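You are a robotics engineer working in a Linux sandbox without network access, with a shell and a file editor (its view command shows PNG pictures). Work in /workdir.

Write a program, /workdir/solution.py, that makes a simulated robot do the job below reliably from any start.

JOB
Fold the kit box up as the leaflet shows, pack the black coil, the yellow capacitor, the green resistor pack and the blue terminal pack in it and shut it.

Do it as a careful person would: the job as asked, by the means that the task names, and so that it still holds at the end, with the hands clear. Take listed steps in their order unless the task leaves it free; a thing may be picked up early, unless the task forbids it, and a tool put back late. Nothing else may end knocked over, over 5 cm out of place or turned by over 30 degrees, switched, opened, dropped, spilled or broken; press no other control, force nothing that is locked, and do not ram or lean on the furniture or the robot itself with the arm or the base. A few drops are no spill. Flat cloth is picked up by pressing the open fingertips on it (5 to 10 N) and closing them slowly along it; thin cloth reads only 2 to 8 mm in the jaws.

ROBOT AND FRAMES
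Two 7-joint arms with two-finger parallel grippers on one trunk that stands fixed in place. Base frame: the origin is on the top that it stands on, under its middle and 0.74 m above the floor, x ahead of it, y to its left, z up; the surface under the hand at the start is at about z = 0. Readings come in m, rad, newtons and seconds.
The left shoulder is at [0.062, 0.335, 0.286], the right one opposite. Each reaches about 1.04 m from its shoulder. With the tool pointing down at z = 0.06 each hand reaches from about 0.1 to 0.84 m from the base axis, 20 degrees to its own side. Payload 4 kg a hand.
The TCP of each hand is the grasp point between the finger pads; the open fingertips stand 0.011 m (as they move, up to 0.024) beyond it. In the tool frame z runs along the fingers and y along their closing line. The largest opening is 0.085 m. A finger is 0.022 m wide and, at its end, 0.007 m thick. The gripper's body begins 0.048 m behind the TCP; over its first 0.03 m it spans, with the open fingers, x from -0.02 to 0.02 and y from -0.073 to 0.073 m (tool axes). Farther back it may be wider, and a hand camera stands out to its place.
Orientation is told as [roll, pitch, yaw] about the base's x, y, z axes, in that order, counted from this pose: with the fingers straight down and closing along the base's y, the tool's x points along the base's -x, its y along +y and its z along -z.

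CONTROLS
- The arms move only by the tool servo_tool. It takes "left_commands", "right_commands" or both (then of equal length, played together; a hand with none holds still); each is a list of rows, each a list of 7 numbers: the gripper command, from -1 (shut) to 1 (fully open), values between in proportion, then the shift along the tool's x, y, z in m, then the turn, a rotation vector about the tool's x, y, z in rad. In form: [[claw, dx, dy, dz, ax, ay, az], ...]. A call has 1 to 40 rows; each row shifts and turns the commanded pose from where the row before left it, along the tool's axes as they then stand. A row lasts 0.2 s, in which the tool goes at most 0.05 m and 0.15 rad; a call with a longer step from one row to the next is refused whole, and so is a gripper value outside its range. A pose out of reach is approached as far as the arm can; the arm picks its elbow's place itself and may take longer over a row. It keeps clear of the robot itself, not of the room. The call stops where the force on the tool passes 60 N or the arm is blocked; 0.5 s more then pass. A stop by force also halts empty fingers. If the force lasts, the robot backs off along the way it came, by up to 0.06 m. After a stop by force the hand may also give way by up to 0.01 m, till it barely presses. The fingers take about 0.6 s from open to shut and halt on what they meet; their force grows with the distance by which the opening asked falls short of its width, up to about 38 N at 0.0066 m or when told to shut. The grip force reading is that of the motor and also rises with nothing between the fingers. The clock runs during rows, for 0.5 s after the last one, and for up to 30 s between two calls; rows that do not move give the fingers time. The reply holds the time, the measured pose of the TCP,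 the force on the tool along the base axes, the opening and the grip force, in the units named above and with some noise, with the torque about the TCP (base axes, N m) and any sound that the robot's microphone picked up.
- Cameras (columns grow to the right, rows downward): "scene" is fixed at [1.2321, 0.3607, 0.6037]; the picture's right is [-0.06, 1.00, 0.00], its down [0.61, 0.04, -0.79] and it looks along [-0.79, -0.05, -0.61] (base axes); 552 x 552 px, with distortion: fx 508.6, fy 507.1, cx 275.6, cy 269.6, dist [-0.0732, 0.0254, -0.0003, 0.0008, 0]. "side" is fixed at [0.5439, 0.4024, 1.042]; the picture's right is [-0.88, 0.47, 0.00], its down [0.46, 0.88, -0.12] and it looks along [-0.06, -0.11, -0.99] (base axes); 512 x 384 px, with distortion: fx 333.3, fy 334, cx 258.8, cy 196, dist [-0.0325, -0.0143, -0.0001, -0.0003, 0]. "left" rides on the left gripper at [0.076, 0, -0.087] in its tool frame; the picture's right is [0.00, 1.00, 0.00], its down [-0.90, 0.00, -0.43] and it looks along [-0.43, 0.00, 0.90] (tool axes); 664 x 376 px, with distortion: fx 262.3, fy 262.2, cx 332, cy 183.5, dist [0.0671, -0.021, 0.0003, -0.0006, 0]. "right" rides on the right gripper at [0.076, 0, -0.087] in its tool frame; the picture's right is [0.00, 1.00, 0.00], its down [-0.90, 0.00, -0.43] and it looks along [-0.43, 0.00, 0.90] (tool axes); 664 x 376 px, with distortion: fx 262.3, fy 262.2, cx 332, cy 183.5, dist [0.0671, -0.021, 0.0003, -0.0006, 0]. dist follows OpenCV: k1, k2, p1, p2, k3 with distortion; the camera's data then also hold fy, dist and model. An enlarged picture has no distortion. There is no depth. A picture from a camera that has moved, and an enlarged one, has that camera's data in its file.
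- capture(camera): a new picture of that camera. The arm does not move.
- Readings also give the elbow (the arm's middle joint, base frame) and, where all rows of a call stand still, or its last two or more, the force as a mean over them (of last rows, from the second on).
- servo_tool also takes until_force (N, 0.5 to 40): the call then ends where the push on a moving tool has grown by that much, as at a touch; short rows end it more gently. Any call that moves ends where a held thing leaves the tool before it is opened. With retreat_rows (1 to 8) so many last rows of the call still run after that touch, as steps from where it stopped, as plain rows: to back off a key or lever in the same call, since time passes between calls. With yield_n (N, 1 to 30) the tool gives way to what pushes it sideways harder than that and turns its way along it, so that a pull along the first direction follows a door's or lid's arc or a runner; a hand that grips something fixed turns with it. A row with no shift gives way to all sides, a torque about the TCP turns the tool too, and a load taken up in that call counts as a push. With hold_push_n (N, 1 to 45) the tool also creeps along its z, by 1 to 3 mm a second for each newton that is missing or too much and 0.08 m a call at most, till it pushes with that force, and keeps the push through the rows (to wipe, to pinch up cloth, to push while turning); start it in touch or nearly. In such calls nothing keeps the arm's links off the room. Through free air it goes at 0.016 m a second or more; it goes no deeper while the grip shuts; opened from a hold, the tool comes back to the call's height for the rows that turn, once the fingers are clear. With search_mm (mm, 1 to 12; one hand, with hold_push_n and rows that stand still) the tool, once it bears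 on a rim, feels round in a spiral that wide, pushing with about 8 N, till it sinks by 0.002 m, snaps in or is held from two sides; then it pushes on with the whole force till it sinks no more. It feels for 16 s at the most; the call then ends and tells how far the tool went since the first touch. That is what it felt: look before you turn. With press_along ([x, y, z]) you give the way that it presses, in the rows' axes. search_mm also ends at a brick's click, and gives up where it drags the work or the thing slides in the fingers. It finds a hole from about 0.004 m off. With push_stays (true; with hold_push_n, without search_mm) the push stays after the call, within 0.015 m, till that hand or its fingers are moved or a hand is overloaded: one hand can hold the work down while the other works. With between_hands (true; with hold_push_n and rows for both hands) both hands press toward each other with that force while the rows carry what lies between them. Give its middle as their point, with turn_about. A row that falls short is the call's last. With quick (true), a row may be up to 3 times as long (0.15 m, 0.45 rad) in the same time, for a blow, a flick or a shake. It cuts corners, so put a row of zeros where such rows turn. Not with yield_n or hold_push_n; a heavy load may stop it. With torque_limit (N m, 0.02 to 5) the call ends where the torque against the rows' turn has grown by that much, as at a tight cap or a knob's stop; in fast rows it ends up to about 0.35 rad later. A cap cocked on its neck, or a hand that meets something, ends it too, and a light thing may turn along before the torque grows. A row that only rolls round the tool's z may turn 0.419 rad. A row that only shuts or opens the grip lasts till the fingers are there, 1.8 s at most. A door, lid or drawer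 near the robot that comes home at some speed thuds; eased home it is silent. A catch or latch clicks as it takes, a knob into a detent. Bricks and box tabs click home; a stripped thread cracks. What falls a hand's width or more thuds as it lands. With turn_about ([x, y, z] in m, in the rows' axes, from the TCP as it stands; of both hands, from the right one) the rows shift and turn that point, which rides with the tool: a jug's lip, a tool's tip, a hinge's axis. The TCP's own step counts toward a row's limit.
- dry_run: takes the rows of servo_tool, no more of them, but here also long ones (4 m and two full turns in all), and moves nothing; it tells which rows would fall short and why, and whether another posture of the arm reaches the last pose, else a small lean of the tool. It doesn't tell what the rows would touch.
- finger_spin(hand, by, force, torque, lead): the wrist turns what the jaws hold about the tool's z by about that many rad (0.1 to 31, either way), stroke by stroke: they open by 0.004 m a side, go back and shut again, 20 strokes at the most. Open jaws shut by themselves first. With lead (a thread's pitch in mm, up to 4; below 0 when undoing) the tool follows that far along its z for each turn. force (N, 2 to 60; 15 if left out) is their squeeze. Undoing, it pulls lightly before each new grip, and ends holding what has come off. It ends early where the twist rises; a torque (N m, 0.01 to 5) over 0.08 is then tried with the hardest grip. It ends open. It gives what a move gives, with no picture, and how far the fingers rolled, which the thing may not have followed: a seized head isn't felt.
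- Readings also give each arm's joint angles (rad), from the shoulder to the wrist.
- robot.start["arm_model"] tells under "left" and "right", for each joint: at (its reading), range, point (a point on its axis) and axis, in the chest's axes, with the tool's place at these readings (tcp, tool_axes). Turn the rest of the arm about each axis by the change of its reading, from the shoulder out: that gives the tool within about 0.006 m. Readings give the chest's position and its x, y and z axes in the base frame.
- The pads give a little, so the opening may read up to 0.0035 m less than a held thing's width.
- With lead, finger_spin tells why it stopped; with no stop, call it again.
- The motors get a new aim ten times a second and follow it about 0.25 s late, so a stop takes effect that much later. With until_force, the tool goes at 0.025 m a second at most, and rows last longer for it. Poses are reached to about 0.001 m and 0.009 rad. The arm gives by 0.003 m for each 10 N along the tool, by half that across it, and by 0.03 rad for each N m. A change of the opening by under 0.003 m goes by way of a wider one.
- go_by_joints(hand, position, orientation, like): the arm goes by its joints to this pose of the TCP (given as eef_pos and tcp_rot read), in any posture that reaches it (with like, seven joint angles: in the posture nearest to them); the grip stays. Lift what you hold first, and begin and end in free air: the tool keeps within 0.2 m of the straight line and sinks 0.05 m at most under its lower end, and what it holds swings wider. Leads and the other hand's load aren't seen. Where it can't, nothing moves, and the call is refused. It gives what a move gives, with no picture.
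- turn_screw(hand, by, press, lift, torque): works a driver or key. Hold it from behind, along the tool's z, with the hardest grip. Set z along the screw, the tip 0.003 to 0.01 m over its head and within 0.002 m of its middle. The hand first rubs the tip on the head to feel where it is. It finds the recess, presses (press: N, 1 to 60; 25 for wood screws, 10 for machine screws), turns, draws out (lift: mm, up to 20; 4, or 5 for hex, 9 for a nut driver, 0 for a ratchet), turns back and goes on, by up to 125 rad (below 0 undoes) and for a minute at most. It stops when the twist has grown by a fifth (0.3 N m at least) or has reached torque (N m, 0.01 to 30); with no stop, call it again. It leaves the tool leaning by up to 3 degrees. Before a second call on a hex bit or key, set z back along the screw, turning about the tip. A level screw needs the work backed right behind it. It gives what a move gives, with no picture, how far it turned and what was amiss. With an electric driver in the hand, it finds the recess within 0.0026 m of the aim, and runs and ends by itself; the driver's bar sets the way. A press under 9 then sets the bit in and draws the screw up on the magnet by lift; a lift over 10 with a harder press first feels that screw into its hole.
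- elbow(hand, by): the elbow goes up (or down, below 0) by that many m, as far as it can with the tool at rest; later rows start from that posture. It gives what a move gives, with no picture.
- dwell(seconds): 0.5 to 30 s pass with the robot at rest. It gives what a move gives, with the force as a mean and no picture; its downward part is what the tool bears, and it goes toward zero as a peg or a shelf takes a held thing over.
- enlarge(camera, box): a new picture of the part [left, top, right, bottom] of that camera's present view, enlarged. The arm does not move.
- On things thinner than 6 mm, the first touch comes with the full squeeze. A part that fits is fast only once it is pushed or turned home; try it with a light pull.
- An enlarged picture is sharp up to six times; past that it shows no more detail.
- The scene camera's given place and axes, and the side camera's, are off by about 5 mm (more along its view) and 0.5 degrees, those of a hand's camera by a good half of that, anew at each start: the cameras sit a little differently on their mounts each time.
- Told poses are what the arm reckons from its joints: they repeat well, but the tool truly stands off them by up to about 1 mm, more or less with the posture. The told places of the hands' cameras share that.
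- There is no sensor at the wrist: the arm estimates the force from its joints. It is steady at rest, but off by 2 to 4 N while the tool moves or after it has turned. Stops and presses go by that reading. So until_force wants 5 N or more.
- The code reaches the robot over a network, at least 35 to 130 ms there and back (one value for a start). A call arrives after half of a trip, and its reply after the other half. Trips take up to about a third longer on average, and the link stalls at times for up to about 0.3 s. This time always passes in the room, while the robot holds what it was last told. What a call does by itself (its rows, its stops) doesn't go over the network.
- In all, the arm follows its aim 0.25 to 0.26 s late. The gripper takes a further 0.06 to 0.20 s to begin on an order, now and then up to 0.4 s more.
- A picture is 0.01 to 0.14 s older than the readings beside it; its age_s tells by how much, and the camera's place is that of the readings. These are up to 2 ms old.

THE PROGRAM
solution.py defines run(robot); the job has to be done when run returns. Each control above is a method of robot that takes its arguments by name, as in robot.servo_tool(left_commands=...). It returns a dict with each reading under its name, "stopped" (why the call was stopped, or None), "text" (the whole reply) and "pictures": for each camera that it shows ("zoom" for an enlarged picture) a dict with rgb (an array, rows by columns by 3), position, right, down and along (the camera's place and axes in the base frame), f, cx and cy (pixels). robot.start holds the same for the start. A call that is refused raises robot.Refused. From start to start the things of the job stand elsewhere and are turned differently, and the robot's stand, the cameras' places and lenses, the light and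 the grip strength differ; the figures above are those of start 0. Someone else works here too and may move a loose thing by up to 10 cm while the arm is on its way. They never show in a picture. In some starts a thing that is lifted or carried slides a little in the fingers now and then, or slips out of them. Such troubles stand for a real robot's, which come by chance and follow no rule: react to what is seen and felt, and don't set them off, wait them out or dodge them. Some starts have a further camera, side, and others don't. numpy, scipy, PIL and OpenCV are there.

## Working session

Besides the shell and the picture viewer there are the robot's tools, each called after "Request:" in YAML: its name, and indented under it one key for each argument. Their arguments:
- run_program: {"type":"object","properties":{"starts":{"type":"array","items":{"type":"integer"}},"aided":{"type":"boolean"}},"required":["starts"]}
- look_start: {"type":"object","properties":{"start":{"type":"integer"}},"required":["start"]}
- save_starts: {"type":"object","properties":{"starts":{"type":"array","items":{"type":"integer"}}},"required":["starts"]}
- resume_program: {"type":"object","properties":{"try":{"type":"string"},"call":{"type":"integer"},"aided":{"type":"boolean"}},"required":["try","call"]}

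Start 0 reads:
time: 0.0
left_eef_pos: [0.4894, 0.4041, 0.2333]
left_tcp_rot: [0.0, 0.0, 0.0]
left_contact_force: [0.0, 0.0, 0.0]
left_ft_torque: [0.0, 0.0, 0.0]
left_opening: 0.0852
left_gripper_force: 0.1
left_joint angles: [0.333, 0.424, 0.73, 1.665, -0.302, 1.169, -2.67]
left_elbow: [0.229, 0.2789, 0.6679]
right_eef_pos: [0.3738, -0.0392, 0.3251]
right_tcp_rot: [0.001, -0.002, 0.002]
right_contact_force: [0.0, 0.0, 0.0]
right_ft_torque: [0.0, 0.0, 0.0]
right_opening: 0.0852
right_gripper_force: 0.0
right_joint angles: [0.663, 0.288, -0.11, 1.459, 0.031, 1.395, 2.368]
right_elbow: [0.157, -0.261, 0.689]
chest position: [-0.0001, -0.0001, 0.2858]
chest axes: [[1.0, 0.0, 0.0], [0.0, 1.0, 0.0], [0.0, 0.0, 1.0]]
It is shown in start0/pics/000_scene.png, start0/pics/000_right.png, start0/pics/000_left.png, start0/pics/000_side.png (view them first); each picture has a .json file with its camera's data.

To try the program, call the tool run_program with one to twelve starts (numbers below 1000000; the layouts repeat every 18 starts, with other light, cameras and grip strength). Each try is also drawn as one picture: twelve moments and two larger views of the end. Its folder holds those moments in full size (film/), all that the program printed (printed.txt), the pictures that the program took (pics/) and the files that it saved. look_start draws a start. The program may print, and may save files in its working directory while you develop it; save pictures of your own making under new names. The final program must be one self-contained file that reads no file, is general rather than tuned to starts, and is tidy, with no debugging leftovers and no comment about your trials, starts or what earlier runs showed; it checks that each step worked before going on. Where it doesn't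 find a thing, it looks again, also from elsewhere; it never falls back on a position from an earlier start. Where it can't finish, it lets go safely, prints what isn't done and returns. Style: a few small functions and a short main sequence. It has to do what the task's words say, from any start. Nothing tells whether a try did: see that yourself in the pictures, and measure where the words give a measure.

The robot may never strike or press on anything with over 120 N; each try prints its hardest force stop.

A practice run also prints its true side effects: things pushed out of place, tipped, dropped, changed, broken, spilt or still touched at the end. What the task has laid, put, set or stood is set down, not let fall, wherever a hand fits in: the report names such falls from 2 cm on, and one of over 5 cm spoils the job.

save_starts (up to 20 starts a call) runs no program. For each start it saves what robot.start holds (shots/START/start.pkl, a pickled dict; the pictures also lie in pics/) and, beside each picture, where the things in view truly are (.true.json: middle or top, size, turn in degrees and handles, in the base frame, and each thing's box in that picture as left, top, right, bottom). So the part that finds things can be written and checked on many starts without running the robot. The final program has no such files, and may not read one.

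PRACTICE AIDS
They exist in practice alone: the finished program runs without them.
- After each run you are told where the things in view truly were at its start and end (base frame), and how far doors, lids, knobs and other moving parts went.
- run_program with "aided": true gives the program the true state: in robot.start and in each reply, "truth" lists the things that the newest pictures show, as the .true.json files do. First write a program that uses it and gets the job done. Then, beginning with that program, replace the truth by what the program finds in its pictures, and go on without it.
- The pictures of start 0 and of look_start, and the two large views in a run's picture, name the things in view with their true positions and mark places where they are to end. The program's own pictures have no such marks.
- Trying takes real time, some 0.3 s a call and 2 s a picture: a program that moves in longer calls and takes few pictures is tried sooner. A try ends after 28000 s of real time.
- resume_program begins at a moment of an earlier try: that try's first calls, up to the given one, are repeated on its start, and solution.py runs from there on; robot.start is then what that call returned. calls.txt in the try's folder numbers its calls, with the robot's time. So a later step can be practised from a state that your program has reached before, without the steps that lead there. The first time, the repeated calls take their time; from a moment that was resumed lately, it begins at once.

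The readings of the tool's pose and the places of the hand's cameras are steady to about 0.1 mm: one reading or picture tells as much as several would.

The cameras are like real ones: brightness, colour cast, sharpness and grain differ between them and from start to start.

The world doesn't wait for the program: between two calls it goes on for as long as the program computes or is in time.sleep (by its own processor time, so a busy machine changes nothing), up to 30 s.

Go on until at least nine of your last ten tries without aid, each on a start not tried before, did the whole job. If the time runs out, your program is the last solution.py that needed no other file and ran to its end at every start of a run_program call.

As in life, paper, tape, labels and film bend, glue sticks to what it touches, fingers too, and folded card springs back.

```bash
cd /workdir; ls -laR . | head -50; for f in start0/pics/*.json; do echo $f; cat $f; echo; done; nproc; free -g
```

```text
.:
total 16
drwxr-xr-x  4 agent agent 4096 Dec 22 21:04 .
drwxr-xr-x 22 root  root  4096 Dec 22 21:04 ..
drwxr-xr-x  2 agent agent 4096 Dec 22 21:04 pics
drwxr-xr-x  3 agent agent 4096 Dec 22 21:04 start0

./pics:
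total 8
drwxr-xr-x 2 agent agent 4096 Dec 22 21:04 .
drwxr-xr-x 4 agent agent 4096 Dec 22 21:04 ..

./start0:
total 12
drwxr-xr-x 3 agent agent 4096 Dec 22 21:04 .
drwxr-xr-x 4 agent agent 4096 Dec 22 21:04 ..
drwxr-xr-x 2 agent agent 4096 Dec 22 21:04 pics

./start0/pics:
total 1436
drwxr-xr-x 2 agent agent   4096 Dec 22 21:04 .
drwxr-xr-x 3 agent agent   4096 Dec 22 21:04 ..
-rw-r--r-- 1 agent agent    271 Jan  1  1970 000_left.json
-rw-r--r-- 1 agent agent 294725 Jan  1  1970 000_left.png
-rw-r--r-- 1 agent agent    272 Jan  1  1970 000_right.json
-rw-r--r-- 1 agent agent 398409 Jan  1  1970 000_right.png
-rw-r--r-- 1 agent agent    277 Jan  1  1970 000_scene.json
-rw-r--r-- 1 agent agent 447387 Jan  1  1970 000_scene.png
-rw-r--r-- 1 agent agent    278 Jan  1  1970 000_side.json
-rw-r--r-- 1 agent agent 295359 Jan  1  1970 000_side.png
start0/pics/000_left.json
{"position": [0.4135, 0.4046, 0.3203], "right": [-0.0006, 1.0, 0.0001], "down": [0.903, 0.0004, 0.4297], "along": [0.4297, 0.0004, -0.903], "f": 262.3, "cx": 332.0, "cy": 183.5, "fy": 262.2, "dist": [0.0671, -0.021, 0.0003, -0.0006, 0], "model": "radial", "age_s": 0.089}
start0/pics/000_right.json
{"position": [0.2977, -0.0398, 0.4113], "right": [-0.002, 1.0, 0.0013], "down": [0.9023, 0.0013, 0.4312], "along": [0.4312, 0.002, -0.9023], "f": 262.3, "cx": 332.0, "cy": 183.5, "fy": 262.2, "dist": [0.0671, -0.021, 0.0003, -0.0006, 0], "model": "radial", "age_s": 0.082}
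start0/pics/000_scene.json
{"position": [1.2321, 0.3607, 0.6037], "right": [-0.0577, 0.9983, 0.0], "down": [0.6064, 0.0351, -0.7944], "along": [-0.7931, -0.0458, -0.6074], "f": 508.6, "cx": 275.6, "cy": 269.6, "fy": 507.1, "dist": [-0.0732, 0.0254, -0.0003, 0.0008, 0], "model": "radial", "age_s": 0.081}
start0/pics/000_side.json
{"position": [0.5439, 0.4024, 1.042], "right": [-0.8848, 0.4659, 0.0], "down": [0.4624, 0.8782, -0.1226], "along": [-0.0571, -0.1085, -0.9925], "f": 333.3, "cx": 258.8, "cy": 196.0, "fy": 334.0, "dist": [-0.0325, -0.0143, -0.0001, -0.0003, 0], "model": "radial", "age_s": 0.089}
2
               total        used        free      shared  buff/cache   available
Mem:               3           0           3           0           0           3
Swap:              0           0           0
```

View /workdir/start0/pics/000_scene.png

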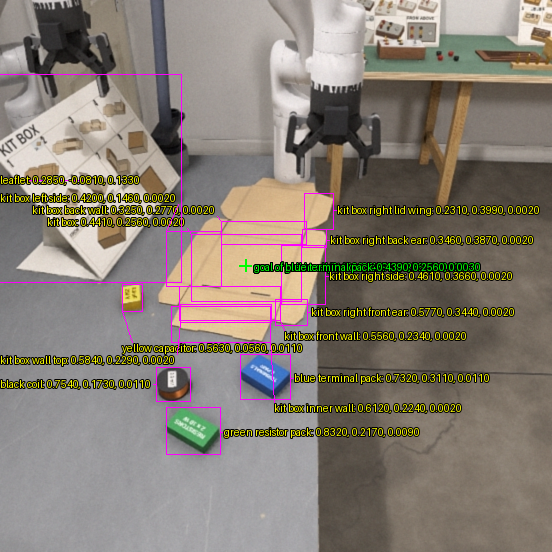

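View /workdir/start0/pics/000_right.png

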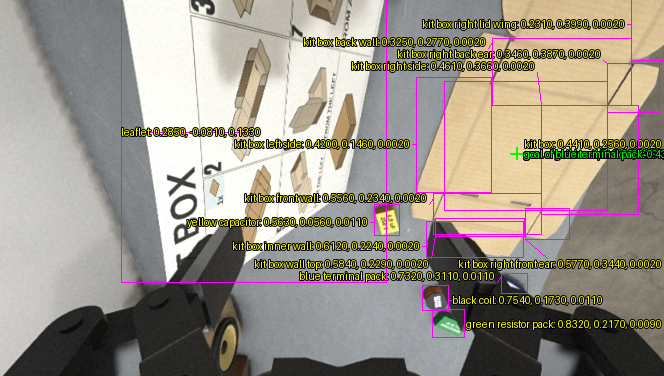

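View /workdir/start0/pics/000_left.png

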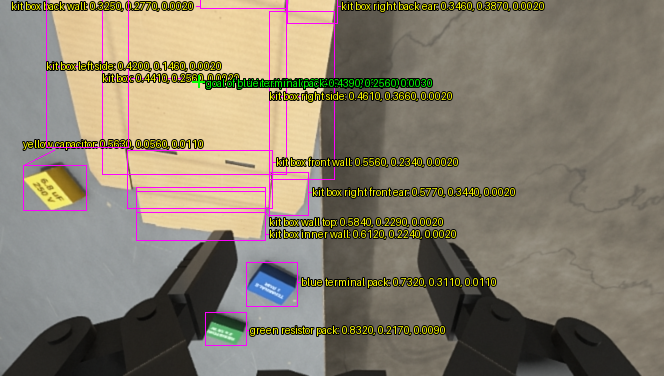

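View /workdir/start0/pics/000_side.png

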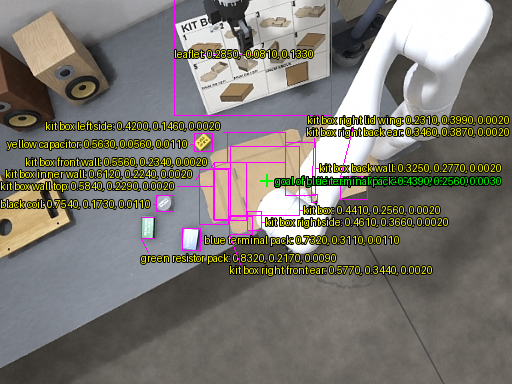

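Request:
save_starts:
  starts: [0,1,2,3,4,5,6,7,8,9,10,11,12,13,14,15,16,17]

```text
shots/0: start.pkl, pics/000_scene.true.json, pics/000_right.true.json, pics/000_left.true.json, pics/000_side.true.json
shots/1: start.pkl, pics/000_scene.true.json, pics/000_right.true.json, pics/000_left.true.json, pics/000_side.true.json
shots/2: start.pkl, pics/000_scene.true.json, pics/000_right.true.json, pics/000_left.true.json, pics/000_side.true.json
shots/3: start.pkl, pics/000_scene.true.json, pics/000_right.true.json, pics/000_left.true.json, pics/000_side.true.json
shots/4: start.pkl, pics/000_scene.true.json, pics/000_right.true.json, pics/000_left.true.json, pics/000_side.true.json
shots/5: start.pkl, pics/000_scene.true.json, pics/000_right.true.json, pics/000_left.true.json, pics/000_side.true.json
shots/6: start.pkl, pics/000_scene.true.json, pics/000_right.true.json, pics/000_left.true.json, pics/000_side.true.json
shots/7: start.pkl, pics/000_scene.true.json, pics/000_right.true.json, pics/000_left.true.json, pics/000_side.true.json
shots/8: start.pkl, pics/000_scene.true.json, pics/000_right.true.json, pics/000_left.true.json, pics/000_side.true.json
shots/9: start.pkl, pics/000_scene.true.json, pics/000_right.true.json, pics/000_left.true.json, pics/000_side.true.json
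shots/10: start.pkl, pics/000_scene.true.json, pics/000_right.true.json, pics/000_left.true.json, pics/000_side.true.json
shots/11: start.pkl, pics/000_scene.true.json, pics/000_right.true.json, pics/000_left.true.json, pics/000_side.true.json
shots/12: start.pkl, pics/000_scene.true.json, pics/000_right.true.json, pics/000_left.true.json, pics/000_side.true.json
shots/13: start.pkl, pics/000_scene.true.json, pics/000_right.true.json, pics/000_left.true.json, pics/000_side.true.json
shots/14: start.pkl, pics/000_scene.true.json, pics/000_right.true.json, pics/000_left.true.json, pics/000_side.true.json
shots/15: start.pkl, pics/000_scene.true.json, pics/000_right.true.json, pics/000_left.true.json, pics/000_side.true.json
shots/16: start.pkl, pics/000_scene.true.json, pics/000_right.true.json, pics/000_left.true.json, pics/000_side.true.json
shots/17: start.pkl, pics/000_scene.true.json, pics/000_right.true.json, pics/000_left.true.json, pics/000_side.true.json
```

```bash
cd /workdir; ls -R shots/0 shots/1; for c in scene left right side; do echo $c; python3 -c "
import json;d=json.load(open('shots/0/pics/000_$c.true.json'))
print(type(d))
for t in (d if isinstance(d,list) else d.items()): print(t)
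"; done; python3 -c "
import pickle
s=pickle.load(open('shots/0/start.pkl','rb'))
for k,v in s.items():
    if k!='pictures': print(k,v)
for k,v in s['pictures'].items(): print(k,{a:(b if a!='rgb' else b.shape) for a,b in v.items()})
"; python3 -V; pip list 2>/dev/null
```

```text
shots/0:
pics
start.pkl

shots/0/pics:
000_left.json
000_left.png
000_left.true.json
000_right.json
000_right.png
000_right.true.json
000_scene.json
000_scene.png
000_scene.true.json
000_side.json
000_side.png
000_side.true.json

shots/1:
pics
start.pkl

shots/1/pics:
000_left.json
000_left.png
000_left.true.json
000_right.json
000_right.png
000_right.true.json
000_scene.json
000_scene.png
000_scene.true.json
000_side.json
000_side.png
000_side.true.json
scene
<class 'dict'>
('time_s', 0.0)
('things', [{'name': 'kit box', 'centre': [0.441, 0.256, 0.002], 'size': [0.173, 0.183, 0.003], 'yaw': 79.0, 'tilt': 0, 'foot_top_z': [0.0, 0.003], 'box': [191, 234, 301, 301]}, {'name': 'black coil', 'centre': [0.754, 0.173, 0.011], 'size': [0.048, 0.048, 0.021], 'yaw': 13.0, 'tilt': 0, 'foot_top_z': [0.0, 0.021], 'box': [156, 367, 190, 401]}, {'name': 'kit box inside', 'top': [0.439, 0.256, 0.003], 'size': [0.146, 0.146], 'yaw': 79.0}, {'name': 'yellow capacitor', 'centre': [0.563, 0.056, 0.011], 'size': [0.046, 0.032, 0.021], 'yaw': 18.0, 'tilt': 0, 'foot_top_z': [0.0, 0.021], 'box': [122, 284, 142, 311]}, {'name': 'green resistor pack', 'centre': [0.832, 0.217, 0.009], 'size': [0.066, 0.036, 0.018], 'yaw': -118.0, 'tilt': 0, 'foot_top_z': [0.0, 0.018], 'box': [166, 407, 220, 454]}, {'name': 'blue terminal pack', 'centre': [0.732, 0.311, 0.011], 'size': [0.062, 0.044, 0.021], 'yaw': -125.0, 'tilt': 0, 'foot_top_z': [0.0, 0.021], 'box': [240, 354, 290, 399]}, {'name': 'kit box right side', 'centre': [0.461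, 0.366, 0.002], 'moves': 'turns', 'axis': [0.98, -0.18, 0.0], 'pivot': [0.457, 0.341, 0.002], 'now': -0.0, 'shut_open': [90.0, 0.0], 'box': [281, 245, 325, 304]}, {'name': 'kit box right front ear', 'centre': [0.577, 0.344, 0.002], 'handles': [[0.598, 0.336, 0.002]], 'moves': 'turns', 'axis': [-0.18, -0.98, 0.0], 'pivot': [0.548, 0.35, 0.002], 'now': -0.0, 'shut_open': [90.0, 0.0], 'box': [275, 299, 307, 325]}, {'name': 'leaflet', 'centre': [0.285, -0.081, 0.133], 'size': [0.42, 0.193, 0.265], 'yaw': 171.0, 'tilt': 0, 'foot_top_z': [0.0, 0.265], 'box': [-12, 74, 181, 282]}, {'name': 'kit box right back ear', 'centre': [0.346, 0.387, 0.002], 'handles': [[0.324, 0.387, 0.002]], 'moves': 'turns', 'axis': [0.18, 0.98, 0.0], 'pivot': [0.375, 0.383, 0.002], 'now': 0.0, 'shut_open': [90.0, 0.0], 'box': [302, 229, 326, 247]}, {'name': 'kit box front wall', 'centre': [0.556, 0.234, 0.002], 'moves': 'turns', 'axis': [-0.18, -0.98, 0.0], 'pivot': [0.531, 0.239, 0.002], 'now': -0.0, 'shut_open': [90.0, 0.0], 'box': [179, 286, 280, 320]}, {'name': 'kit box wall top', 'centre': [0.584, 0.229, 0.002], 'moves': 'turns', 'axis': [-0.18, -0.98, 0.0], 'pivot': [0.581, 0.23, 0.002], 'now': -0.0, 'shut_open': [90.0, 0.0], 'box': [180, 304, 271, 322]}, {'name': 'kit box back wall', 'centre': [0.325, 0.277, 0.002], 'moves': 'turns', 'axis': [0.18, 0.98, 0.0], 'pivot': [0.351, 0.273, 0.002], 'now': -0.0, 'shut_open': [90.0, 0.0], 'box': [221, 221, 306, 244]}, {'name': 'kit box inner wall', 'centre': [0.612, 0.224, 0.002], 'handles': [[0.629, 0.221, 0.002]], 'moves': 'turns', 'axis': [-0.18, -0.98, 0.0], 'pivot': [0.587, 0.228, 0.002], 'now': 0.0, 'shut_open': [90.0, 0.0], 'box': [171, 306, 270, 342]}, {'name': 'kit box right lid wing', 'centre': [0.231, 0.399, 0.002], 'handles': [[0.222, 0.416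, 0.002]], 'moves': 'turns', 'axis': [0.98, -0.18, 0.0], 'pivot': [0.23, 0.379, 0.002], 'now': 0.0, 'shut_open': [90.0, 0.0], 'box': [304, 193, 333, 229]}, {'name': 'kit box left side', 'centre': [0.42, 0.146, 0.002], 'moves': 'turns', 'axis': [-0.98, 0.18, 0.0], 'pivot': [0.425, 0.171, 0.002], 'now': 0.0, 'shut_open': [90.0, 0.0], 'box': [166, 231, 221, 286]}])
left
<class 'dict'>
('time_s', 0.0)
('things', [{'name': 'kit box', 'centre': [0.441, 0.256, 0.002], 'size': [0.173, 0.183, 0.003], 'yaw': 79.0, 'tilt': 0, 'foot_top_z': [0.0, 0.003], 'box': [102, -15, 286, 174]}, {'name': 'black coil', 'centre': [0.754, 0.173, 0.011], 'size': [0.048, 0.048, 0.021], 'yaw': 13.0, 'tilt': 0, 'foot_top_z': [0.0, 0.021]}, {'name': 'kit box inside', 'top': [0.439, 0.256, 0.003], 'size': [0.146, 0.146], 'yaw': 79.0}, {'name': 'yellow capacitor', 'centre': [0.563, 0.056, 0.011], 'size': [0.046, 0.032, 0.021], 'yaw': 18.0, 'tilt': 0, 'foot_top_z': [0.0, 0.021], 'box': [23, 165, 86, 210]}, {'name': 'green resistor pack', 'centre': [0.832, 0.217, 0.009], 'size': [0.066, 0.036, 0.018], 'yaw': -118.0, 'tilt': 0, 'foot_top_z': [0.0, 0.018], 'box': [205, 312, 246, 345]}, {'name': 'blue terminal pack', 'centre': [0.732, 0.311, 0.011], 'size': [0.062, 0.044, 0.021], 'yaw': -125.0, 'tilt': 0, 'foot_top_z': [0.0, 0.021], 'box': [246, 262, 297, 306]}, {'name': 'kit box right side', 'centre': [0.461, 0.366, 0.002], 'moves': 'turns', 'axis': [0.98, -0.18, 0.0], 'pivot': [0.457, 0.341, 0.002], 'now': -0.0, 'shut_open': [90.0, 0.0], 'box': [269, 11, 334, 179]}, {'name': 'kit box right front ear', 'centre': [0.577, 0.344, 0.002], 'handles': [[0.598, 0.336, 0.002]], 'moves': 'turns', 'axis': [-0.18, -0.98, 0.0], 'pivot': [0.548, 0.35, 0.002], 'now': -0.0, 'shut_open': [90.0, 0.0], 'box': [269, 172, 308,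 215]}, {'name': 'leaflet', 'centre': [0.285, -0.081, 0.133], 'size': [0.42, 0.193, 0.265], 'yaw': 171.0, 'tilt': 0, 'foot_top_z': [0.0, 0.265]}, {'name': 'kit box right back ear', 'centre': [0.346, 0.387, 0.002], 'handles': [[0.324, 0.387, 0.002]], 'moves': 'turns', 'axis': [0.18, 0.98, 0.0], 'pivot': [0.375, 0.383, 0.002], 'now': 0.0, 'shut_open': [90.0, 0.0], 'box': [287, -11, 337, 23]}, {'name': 'kit box front wall', 'centre': [0.556, 0.234, 0.002], 'moves': 'turns', 'axis': [-0.18, -0.98, 0.0], 'pivot': [0.531, 0.239, 0.002], 'now': -0.0, 'shut_open': [90.0, 0.0], 'box': [127, 150, 272, 208]}, {'name': 'kit box wall top', 'centre': [0.584, 0.229, 0.002], 'moves': 'turns', 'axis': [-0.18, -0.98, 0.0], 'pivot': [0.581, 0.23, 0.002], 'now': -0.0, 'shut_open': [90.0, 0.0], 'box': [136, 187, 265, 212]}, {'name': 'kit box back wall', 'centre': [0.325, 0.277, 0.002], 'moves': 'turns', 'axis': [0.18, 0.98, 0.0], 'pivot': [0.351, 0.273, 0.002], 'now': -0.0, 'shut_open': [90.0, 0.0], 'box': [200, -12, 286, 8]}, {'name': 'kit box inner wall', 'centre': [0.612, 0.224, 0.002], 'handles': [[0.629, 0.221, 0.002]], 'moves': 'turns', 'axis': [-0.18, -0.98, 0.0], 'pivot': [0.587, 0.228, 0.002], 'now': 0.0, 'shut_open': [90.0, 0.0], 'box': [136, 191, 265, 240]}, {'name': 'kit box right lid wing', 'centre': [0.231, 0.399, 0.002], 'handles': [[0.222, 0.416, 0.002]], 'moves': 'turns', 'axis': [0.98, -0.18, 0.0], 'pivot': [0.23, 0.379, 0.002], 'now': 0.0, 'shut_open': [90.0, 0.0]}, {'name': 'kit box left side', 'centre': [0.42, 0.146, 0.002], 'moves': 'turns', 'axis': [-0.98, 0.18, 0.0], 'pivot': [0.425, 0.171, 0.002], 'now': 0.0, 'shut_open': [90.0, 0.0], 'box': [46, -15, 128, 147]}])
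right
<class 'dict'>
('time_s', 0.0)
('things', [{'name': 'kit box', 'centre': [0.441, 0.256, 0.002], 'size': [0.173, 0.183, 0.003], 'yaw': 79.0, 'tilt': 0, 'foot_top_z': [0.0, 0.003], 'box': [444, 81, 607, 210]}, {'name': 'black coil', 'centre': [0.754, 0.173, 0.011], 'size': [0.048, 0.048, 0.021], 'yaw': 13.0, 'tilt': 0, 'foot_top_z': [0.0, 0.021], 'box': [422, 285, 448, 310]}, {'name': 'kit box inside', 'top': [0.439, 0.256, 0.003], 'size': [0.146, 0.146], 'yaw': 79.0}, {'name': 'yellow capacitor', 'centre': [0.563, 0.056, 0.011], 'size': [0.046, 0.032, 0.021], 'yaw': 18.0, 'tilt': 0, 'foot_top_z': [0.0, 0.021], 'box': [374, 204, 399, 235]}, {'name': 'green resistor pack', 'centre': [0.832, 0.217, 0.009], 'size': [0.066, 0.036, 0.018], 'yaw': -118.0, 'tilt': 0, 'foot_top_z': [0.0, 0.018], 'box': [432, 309, 464, 337]}, {'name': 'blue terminal pack', 'centre': [0.732, 0.311, 0.011], 'size': [0.062, 0.044, 0.021], 'yaw': -125.0, 'tilt': 0, 'foot_top_z': [0.0, 0.021], 'box': [501, 273, 527, 293]}, {'name': 'kit box right side', 'centre': [0.461, 0.366, 0.002], 'moves': 'turns', 'axis': [0.98, -0.18, 0.0], 'pivot': [0.457, 0.341, 0.002], 'now': -0.0, 'shut_open': [90.0, 0.0], 'box': [541, 105, 638, 214]}, {'name': 'kit box right front ear', 'centre': [0.577, 0.344, 0.002], 'handles': [[0.598, 0.336, 0.002]], 'moves': 'turns', 'axis': [-0.18, -0.98, 0.0], 'pivot': [0.548, 0.35, 0.002], 'now': -0.0, 'shut_open': [90.0, 0.0], 'box': [525, 208, 569, 239]}, {'name': 'leaflet', 'centre': [0.285, -0.081, 0.133], 'size': [0.42, 0.193, 0.265], 'yaw': 171.0, 'tilt': 0, 'foot_top_z': [0.0, 0.265], 'box': [121, -14, 386, 282]}, {'name': 'kit box right back ear', 'centre': [0.346, 0.387, 0.002], 'handles': [[0.324, 0.387, 0.002]], 'moves': 'turns', 'axis': [0.18, 0.98, 0.0], 'pivot': [0.375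, 0.383, 0.002], 'now': 0.0, 'shut_open': [90.0, 0.0], 'box': [607, 63, 659, 112]}, {'name': 'kit box front wall', 'centre': [0.556, 0.234, 0.002], 'moves': 'turns', 'axis': [-0.18, -0.98, 0.0], 'pivot': [0.531, 0.239, 0.002], 'now': -0.0, 'shut_open': [90.0, 0.0], 'box': [433, 193, 541, 234]}, {'name': 'kit box wall top', 'centre': [0.584, 0.229, 0.002], 'moves': 'turns', 'axis': [-0.18, -0.98, 0.0], 'pivot': [0.581, 0.23, 0.002], 'now': -0.0, 'shut_open': [90.0, 0.0], 'box': [435, 218, 524, 236]}, {'name': 'kit box back wall', 'centre': [0.325, 0.277, 0.002], 'moves': 'turns', 'axis': [0.18, 0.98, 0.0], 'pivot': [0.351, 0.273, 0.002], 'now': -0.0, 'shut_open': [90.0, 0.0], 'box': [492, 38, 631, 105]}, {'name': 'kit box inner wall', 'centre': [0.612, 0.224, 0.002], 'handles': [[0.629, 0.221, 0.002]], 'moves': 'turns', 'axis': [-0.18, -0.98, 0.0], 'pivot': [0.587, 0.228, 0.002], 'now': 0.0, 'shut_open': [90.0, 0.0], 'box': [426, 221, 523, 257]}, {'name': 'kit box right lid wing', 'centre': [0.231, 0.399, 0.002], 'handles': [[0.222, 0.416, 0.002]], 'moves': 'turns', 'axis': [0.98, -0.18, 0.0], 'pivot': [0.23, 0.379, 0.002], 'now': 0.0, 'shut_open': [90.0, 0.0], 'box': [631, -15, 681, 60]}, {'name': 'kit box left side', 'centre': [0.42, 0.146, 0.002], 'moves': 'turns', 'axis': [-0.98, 0.18, 0.0], 'pivot': [0.425, 0.171, 0.002], 'now': 0.0, 'shut_open': [90.0, 0.0], 'box': [416, 77, 491, 192]}])
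side
<class 'dict'>
('time_s', 0.0)
('things', [{'name': 'kit box', 'centre': [0.441, 0.256, 0.002], 'size': [0.173, 0.183, 0.003], 'yaw': 79.0, 'tilt': 0, 'foot_top_z': [0.0, 0.003], 'box': [230, 146, 299, 215]}, {'name': 'black coil', 'centre': [0.754, 0.173, 0.011], 'size': [0.048, 0.048, 0.021], 'yaw': 13.0, 'tilt': 0, 'foot_top_z': [0.0, 0.021], 'box': [156, 195, 173, 211]}, {'name': 'kit box inside', 'top': [0.439, 0.256, 0.003], 'size': [0.146, 0.146], 'yaw': 79.0}, {'name': 'yellow capacitor', 'centre': [0.563, 0.056, 0.011], 'size': [0.046, 0.032, 0.021], 'yaw': 18.0, 'tilt': 0, 'foot_top_z': [0.0, 0.021], 'box': [194, 133, 212, 151]}, {'name': 'green resistor pack', 'centre': [0.832, 0.217, 0.009], 'size': [0.066, 0.036, 0.018], 'yaw': -118.0, 'tilt': 0, 'foot_top_z': [0.0, 0.018], 'box': [141, 217, 155, 238]}, {'name': 'blue terminal pack', 'centre': [0.732, 0.311, 0.011], 'size': [0.062, 0.044, 0.021], 'yaw': -125.0, 'tilt': 0, 'foot_top_z': [0.0, 0.021], 'box': [182, 228, 200, 250]}, {'name': 'kit box right side', 'centre': [0.461, 0.366, 0.002], 'moves': 'turns', 'axis': [0.98, -0.18, 0.0], 'pivot': [0.457, 0.341, 0.002], 'now': -0.0, 'shut_open': [90.0, 0.0], 'box': [247, 211, 261, 230]}, {'name': 'kit box right front ear', 'centre': [0.577, 0.344, 0.002], 'handles': [[0.598, 0.336, 0.002]], 'moves': 'turns', 'axis': [-0.18, -0.98, 0.0], 'pivot': [0.548, 0.35, 0.002], 'now': -0.0, 'shut_open': [90.0, 0.0], 'box': [229, 216, 252, 234]}, {'name': 'leaflet', 'centre': [0.285, -0.081, 0.133], 'size': [0.42, 0.193, 0.265], 'yaw': 171.0, 'tilt': 0, 'foot_top_z': [0.0, 0.265], 'box': [174, -7, 331, 115]}, {'name': 'kit box right back ear', 'centre': [0.346, 0.387, 0.002], 'handles': [[0.324, 0.387, 0.002]], 'moves': 'turns', 'axis': [0.18, 0.98, 0.0], 'pivot': [0.375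, 0.383, 0.002], 'now': 0.0, 'shut_open': [90.0, 0.0], 'box': [311, 194, 317, 202]}, {'name': 'kit box front wall', 'centre': [0.556, 0.234, 0.002], 'moves': 'turns', 'axis': [-0.18, -0.98, 0.0], 'pivot': [0.531, 0.239, 0.002], 'now': -0.0, 'shut_open': [90.0, 0.0], 'box': [214, 162, 246, 220]}, {'name': 'kit box wall top', 'centre': [0.584, 0.229, 0.002], 'moves': 'turns', 'axis': [-0.18, -0.98, 0.0], 'pivot': [0.581, 0.23, 0.002], 'now': -0.0, 'shut_open': [90.0, 0.0], 'box': [213, 168, 230, 219]}, {'name': 'kit box back wall', 'centre': [0.325, 0.277, 0.002], 'moves': 'turns', 'axis': [0.18, 0.98, 0.0], 'pivot': [0.351, 0.273, 0.002], 'now': -0.0, 'shut_open': [90.0, 0.0], 'box': [285, 142, 315, 195]}, {'name': 'kit box inner wall', 'centre': [0.612, 0.224, 0.002], 'handles': [[0.629, 0.221, 0.002]], 'moves': 'turns', 'axis': [-0.18, -0.98, 0.0], 'pivot': [0.587, 0.228, 0.002], 'now': 0.0, 'shut_open': [90.0, 0.0], 'box': [199, 169, 228, 224]}, {'name': 'kit box right lid wing', 'centre': [0.231, 0.399, 0.002], 'handles': [[0.222, 0.416, 0.002]], 'moves': 'turns', 'axis': [0.98, -0.18, 0.0], 'pivot': [0.23, 0.379, 0.002], 'now': 0.0, 'shut_open': [90.0, 0.0], 'box': [340, 176, 367, 199]}, {'name': 'kit box left side', 'centre': [0.42, 0.146, 0.002], 'moves': 'turns', 'axis': [-0.98, 0.18, 0.0], 'pivot': [0.425, 0.171, 0.002], 'now': 0.0, 'shut_open': [90.0, 0.0], 'box': [227, 132, 285, 162]}])
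stopped None
text time: 0.0
left_eef_pos: [0.4894, 0.4041, 0.2333]
left_tcp_rot: [0.0, 0.0, 0.0]
left_contact_force: [0.0, 0.0, 0.0]
left_ft_torque: [0.0, 0.0, 0.0]
left_opening: 0.0852
left_gripper_force: 0.1
left_joint angles: [0.333, 0.424, 0.73, 1.665, -0.302, 1.169, -2.67]
left_elbow: [0.229, 0.2789, 0.6679]
right_eef_pos: [0.3738, -0.0392, 0.3251]
right_tcp_rot: [0.001, -0.002, 0.002]
right_contact_force: [0.0, 0.0, 0.0]
right_ft_torque: [0.0, 0.0, 0.0]
right_opening: 0.0852
right_gripper_force: 0.0
right_joint angles: [0.663, 0.288, -0.11, 1.459, 0.031, 1.395, 2.368]
right_elbow: [0.157, -0.261, 0.689]
chest position: [-0.0001, -0.0001, 0.2858]
chest axes: [[1.0, 0.0, 0.0], [0.0, 1.0, 0.0], [0.0, 0.0, 1.0]]
time 0.0
left_eef_pos [0.4894, 0.4041, 0.2333]
left_tcp_rot [0.0, 0.0, 0.0]
left_contact_force [0.0, 0.0, 0.0]
left_ft_torque [0.0, 0.0, 0.0]
left_opening 0.0852
left_gripper_force 0.1
left_joint angles [0.333, 0.424, 0.73, 1.665, -0.302, 1.169, -2.67]
left_elbow [0.229, 0.2789, 0.6679]
right_eef_pos [0.3738, -0.0392, 0.3251]
right_tcp_rot [0.001, -0.002, 0.002]
right_contact_force [0.0, 0.0, 0.0]
right_ft_torque [0.0, 0.0, 0.0]
right_opening 0.0852
right_gripper_force 0.0
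right_joint angles [0.663, 0.288, -0.11, 1.459, 0.031, 1.395, 2.368]
right_elbow [0.157, -0.261, 0.689]
chest position [-0.0001, -0.0001, 0.2858]
chest axes [[1.0, 0.0, 0.0], [0.0, 1.0, 0.0], [0.0, 0.0, 1.0]]
arm_model {'left': {'at': [0.33336, 0.42359, 0.7292, 1.66539, -0.30212, 1.16902, -2.67018], 'range': [[-3.05433, 3.05433], [-2.19911, 2.19911], [-3.05433, 3.05433], [0.03491, 2.53073], [-3.05433, 3.05433], [-2.04204, 2.04204], [-3.05433, 3.05433]], 'point': [[0.06, 0.33, -0.1283], [0.0618, 0.3351, 0.0], [0.1456, 0.3128, 0.1918], [0.2294, 0.2788, 0.3819], [0.4024, 0.3601, 0.2986], [0.4893, 0.4043, 0.2571], [0.4893, 0.4041, 0.0897]], 'axis': [[0.0, 0.0, -1.0], [0.3272, 0.945, 0.0], [0.3885, -0.1345, 0.9116], [-0.33, 0.9034, 0.2739], [0.8198, 0.4181, -0.3913], [-0.4543, 0.8909, 0.0001], [-0.0003, 0.0, -1.0]], 'slides': [False, False, False, False, False, False, False], 'tcp': [0.4893, 0.4041, -0.0524], 'tool_axes': [[-1.0, -0.0003, 0.0003], [-0.0003, 1.0, 0.0], [-0.0003, 0.0, -1.0]]}, 'right': {'at': [0.6634, 0.28885, -0.11048, 1.4591, 0.03176, 1.39382, 2.36824], 'range': [[-3.05433, 3.05433], [-2.19911, 2.19911], [-3.05433, 3.05433], [0.03491, 2.53073], [-3.05433, 3.05433], [-2.04204, 2.04204], [-3.05433, 3.05433]], 'point': [[0.06, -0.33, -0.1283], [0.0633, -0.3342, 0.0], [0.1144, -0.3024, 0.2017], [0.1572, -0.2609, 0.4036], [0.2994, -0.1127, 0.3674], [0.3738, -0.0396, 0.349], [0.3739, -0.0393, 0.1815]], 'axis': [[0.0, 0.0, 1.0], [-0.6158, 0.7879, 0.0], [-0.2244, -0.1754, -0.9586], [-0.6954, 0.718, 0.0314], [-0.7035, -0.689, 0.1744], [-0.6997, 0.7145, 0.0002], [-0.0011, -0.0013, 1.0]], 'slides': [False, False, False, False, False, False, False], 'tcp': [0.374, -0.0391, 0.0395], 'tool_axes': [[-1.0, -0.0015, -0.0011], [-0.0015, 1.0, 0.0013], [0.0011, 0.0013, -1.0]]}}
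scene {'position': array([1.2321, 0.3607, 0.6037]), 'right': array([-0.0577,  0.9983,  0.    ]), 'down': array([ 0.6064,  0.0351, -0.7944]), 'along': array([-0.7931, -0.0458, -0.6074]), 'f': 508.6, 'cx': 275.6, 'cy': 269.6, 'fy': 507.1, 'dist': array([-0.0732,  0.0254, -0.0003,  0.0008,  0.    ]), 'model': 'radial', 'age_s': 0.081, 'rgb': (552, 552, 3)}
right {'position': array([ 0.2977, -0.0398,  0.4113]), 'right': array([-0.002 ,  1.    ,  0.0013]), 'down': array([0.9023, 0.0013, 0.4312]), 'along': array([ 0.4312,  0.002 , -0.9023]), 'f': 262.3, 'cx': 332.0, 'cy': 183.5, 'fy': 262.2, 'dist': array([ 0.0671, -0.021 ,  0.0003, -0.0006,  0.    ]), 'model': 'radial', 'age_s': 0.082, 'rgb': (376, 664, 3)}
left {'position': array([0.4135, 0.4046, 0.3203]), 'right': array([-6.e-04,  1.e+00,  1.e-04]), 'down': array([9.030e-01, 4.000e-04, 4.297e-01]), 'along': array([ 4.297e-01,  4.000e-04, -9.030e-01]), 'f': 262.3, 'cx': 332.0, 'cy': 183.5, 'fy': 262.2, 'dist': array([ 0.0671, -0.021 ,  0.0003, -0.0006,  0.    ]), 'model': 'radial', 'age_s': 0.089, 'rgb': (376, 664, 3)}
side {'position': array([0.5439, 0.4024, 1.042 ]), 'right': array([-0.8848,  0.4659,  0.    ]), 'down': array([ 0.4624,  0.8782, -0.1226]), 'along': array([-0.0571, -0.1085, -0.9925]), 'f': 333.3, 'cx': 258.8, 'cy': 196.0, 'fy': 334.0, 'dist': array([-0.0325, -0.0143, -0.0001, -0.0003,  0.    ]), 'model': 'radial', 'age_s': 0.089, 'rgb': (384, 512, 3)}
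Python 3.13.15
```

```bash
cd /workdir; mkdir -p tmp; python3 -c "
from PIL import Image
for part in range(3):
    im=Image.new('RGB',(552*3,552*2))
    for i in range(6):
        im.paste(Image.open(f'shots/{part*6+i}/pics/000_scene.png').convert('RGB').resize((552,552)),((i%3)*552,(i//3)*552))
    im.save(f'tmp/scenes{part}.png')
"
```

```text
(no output)
```

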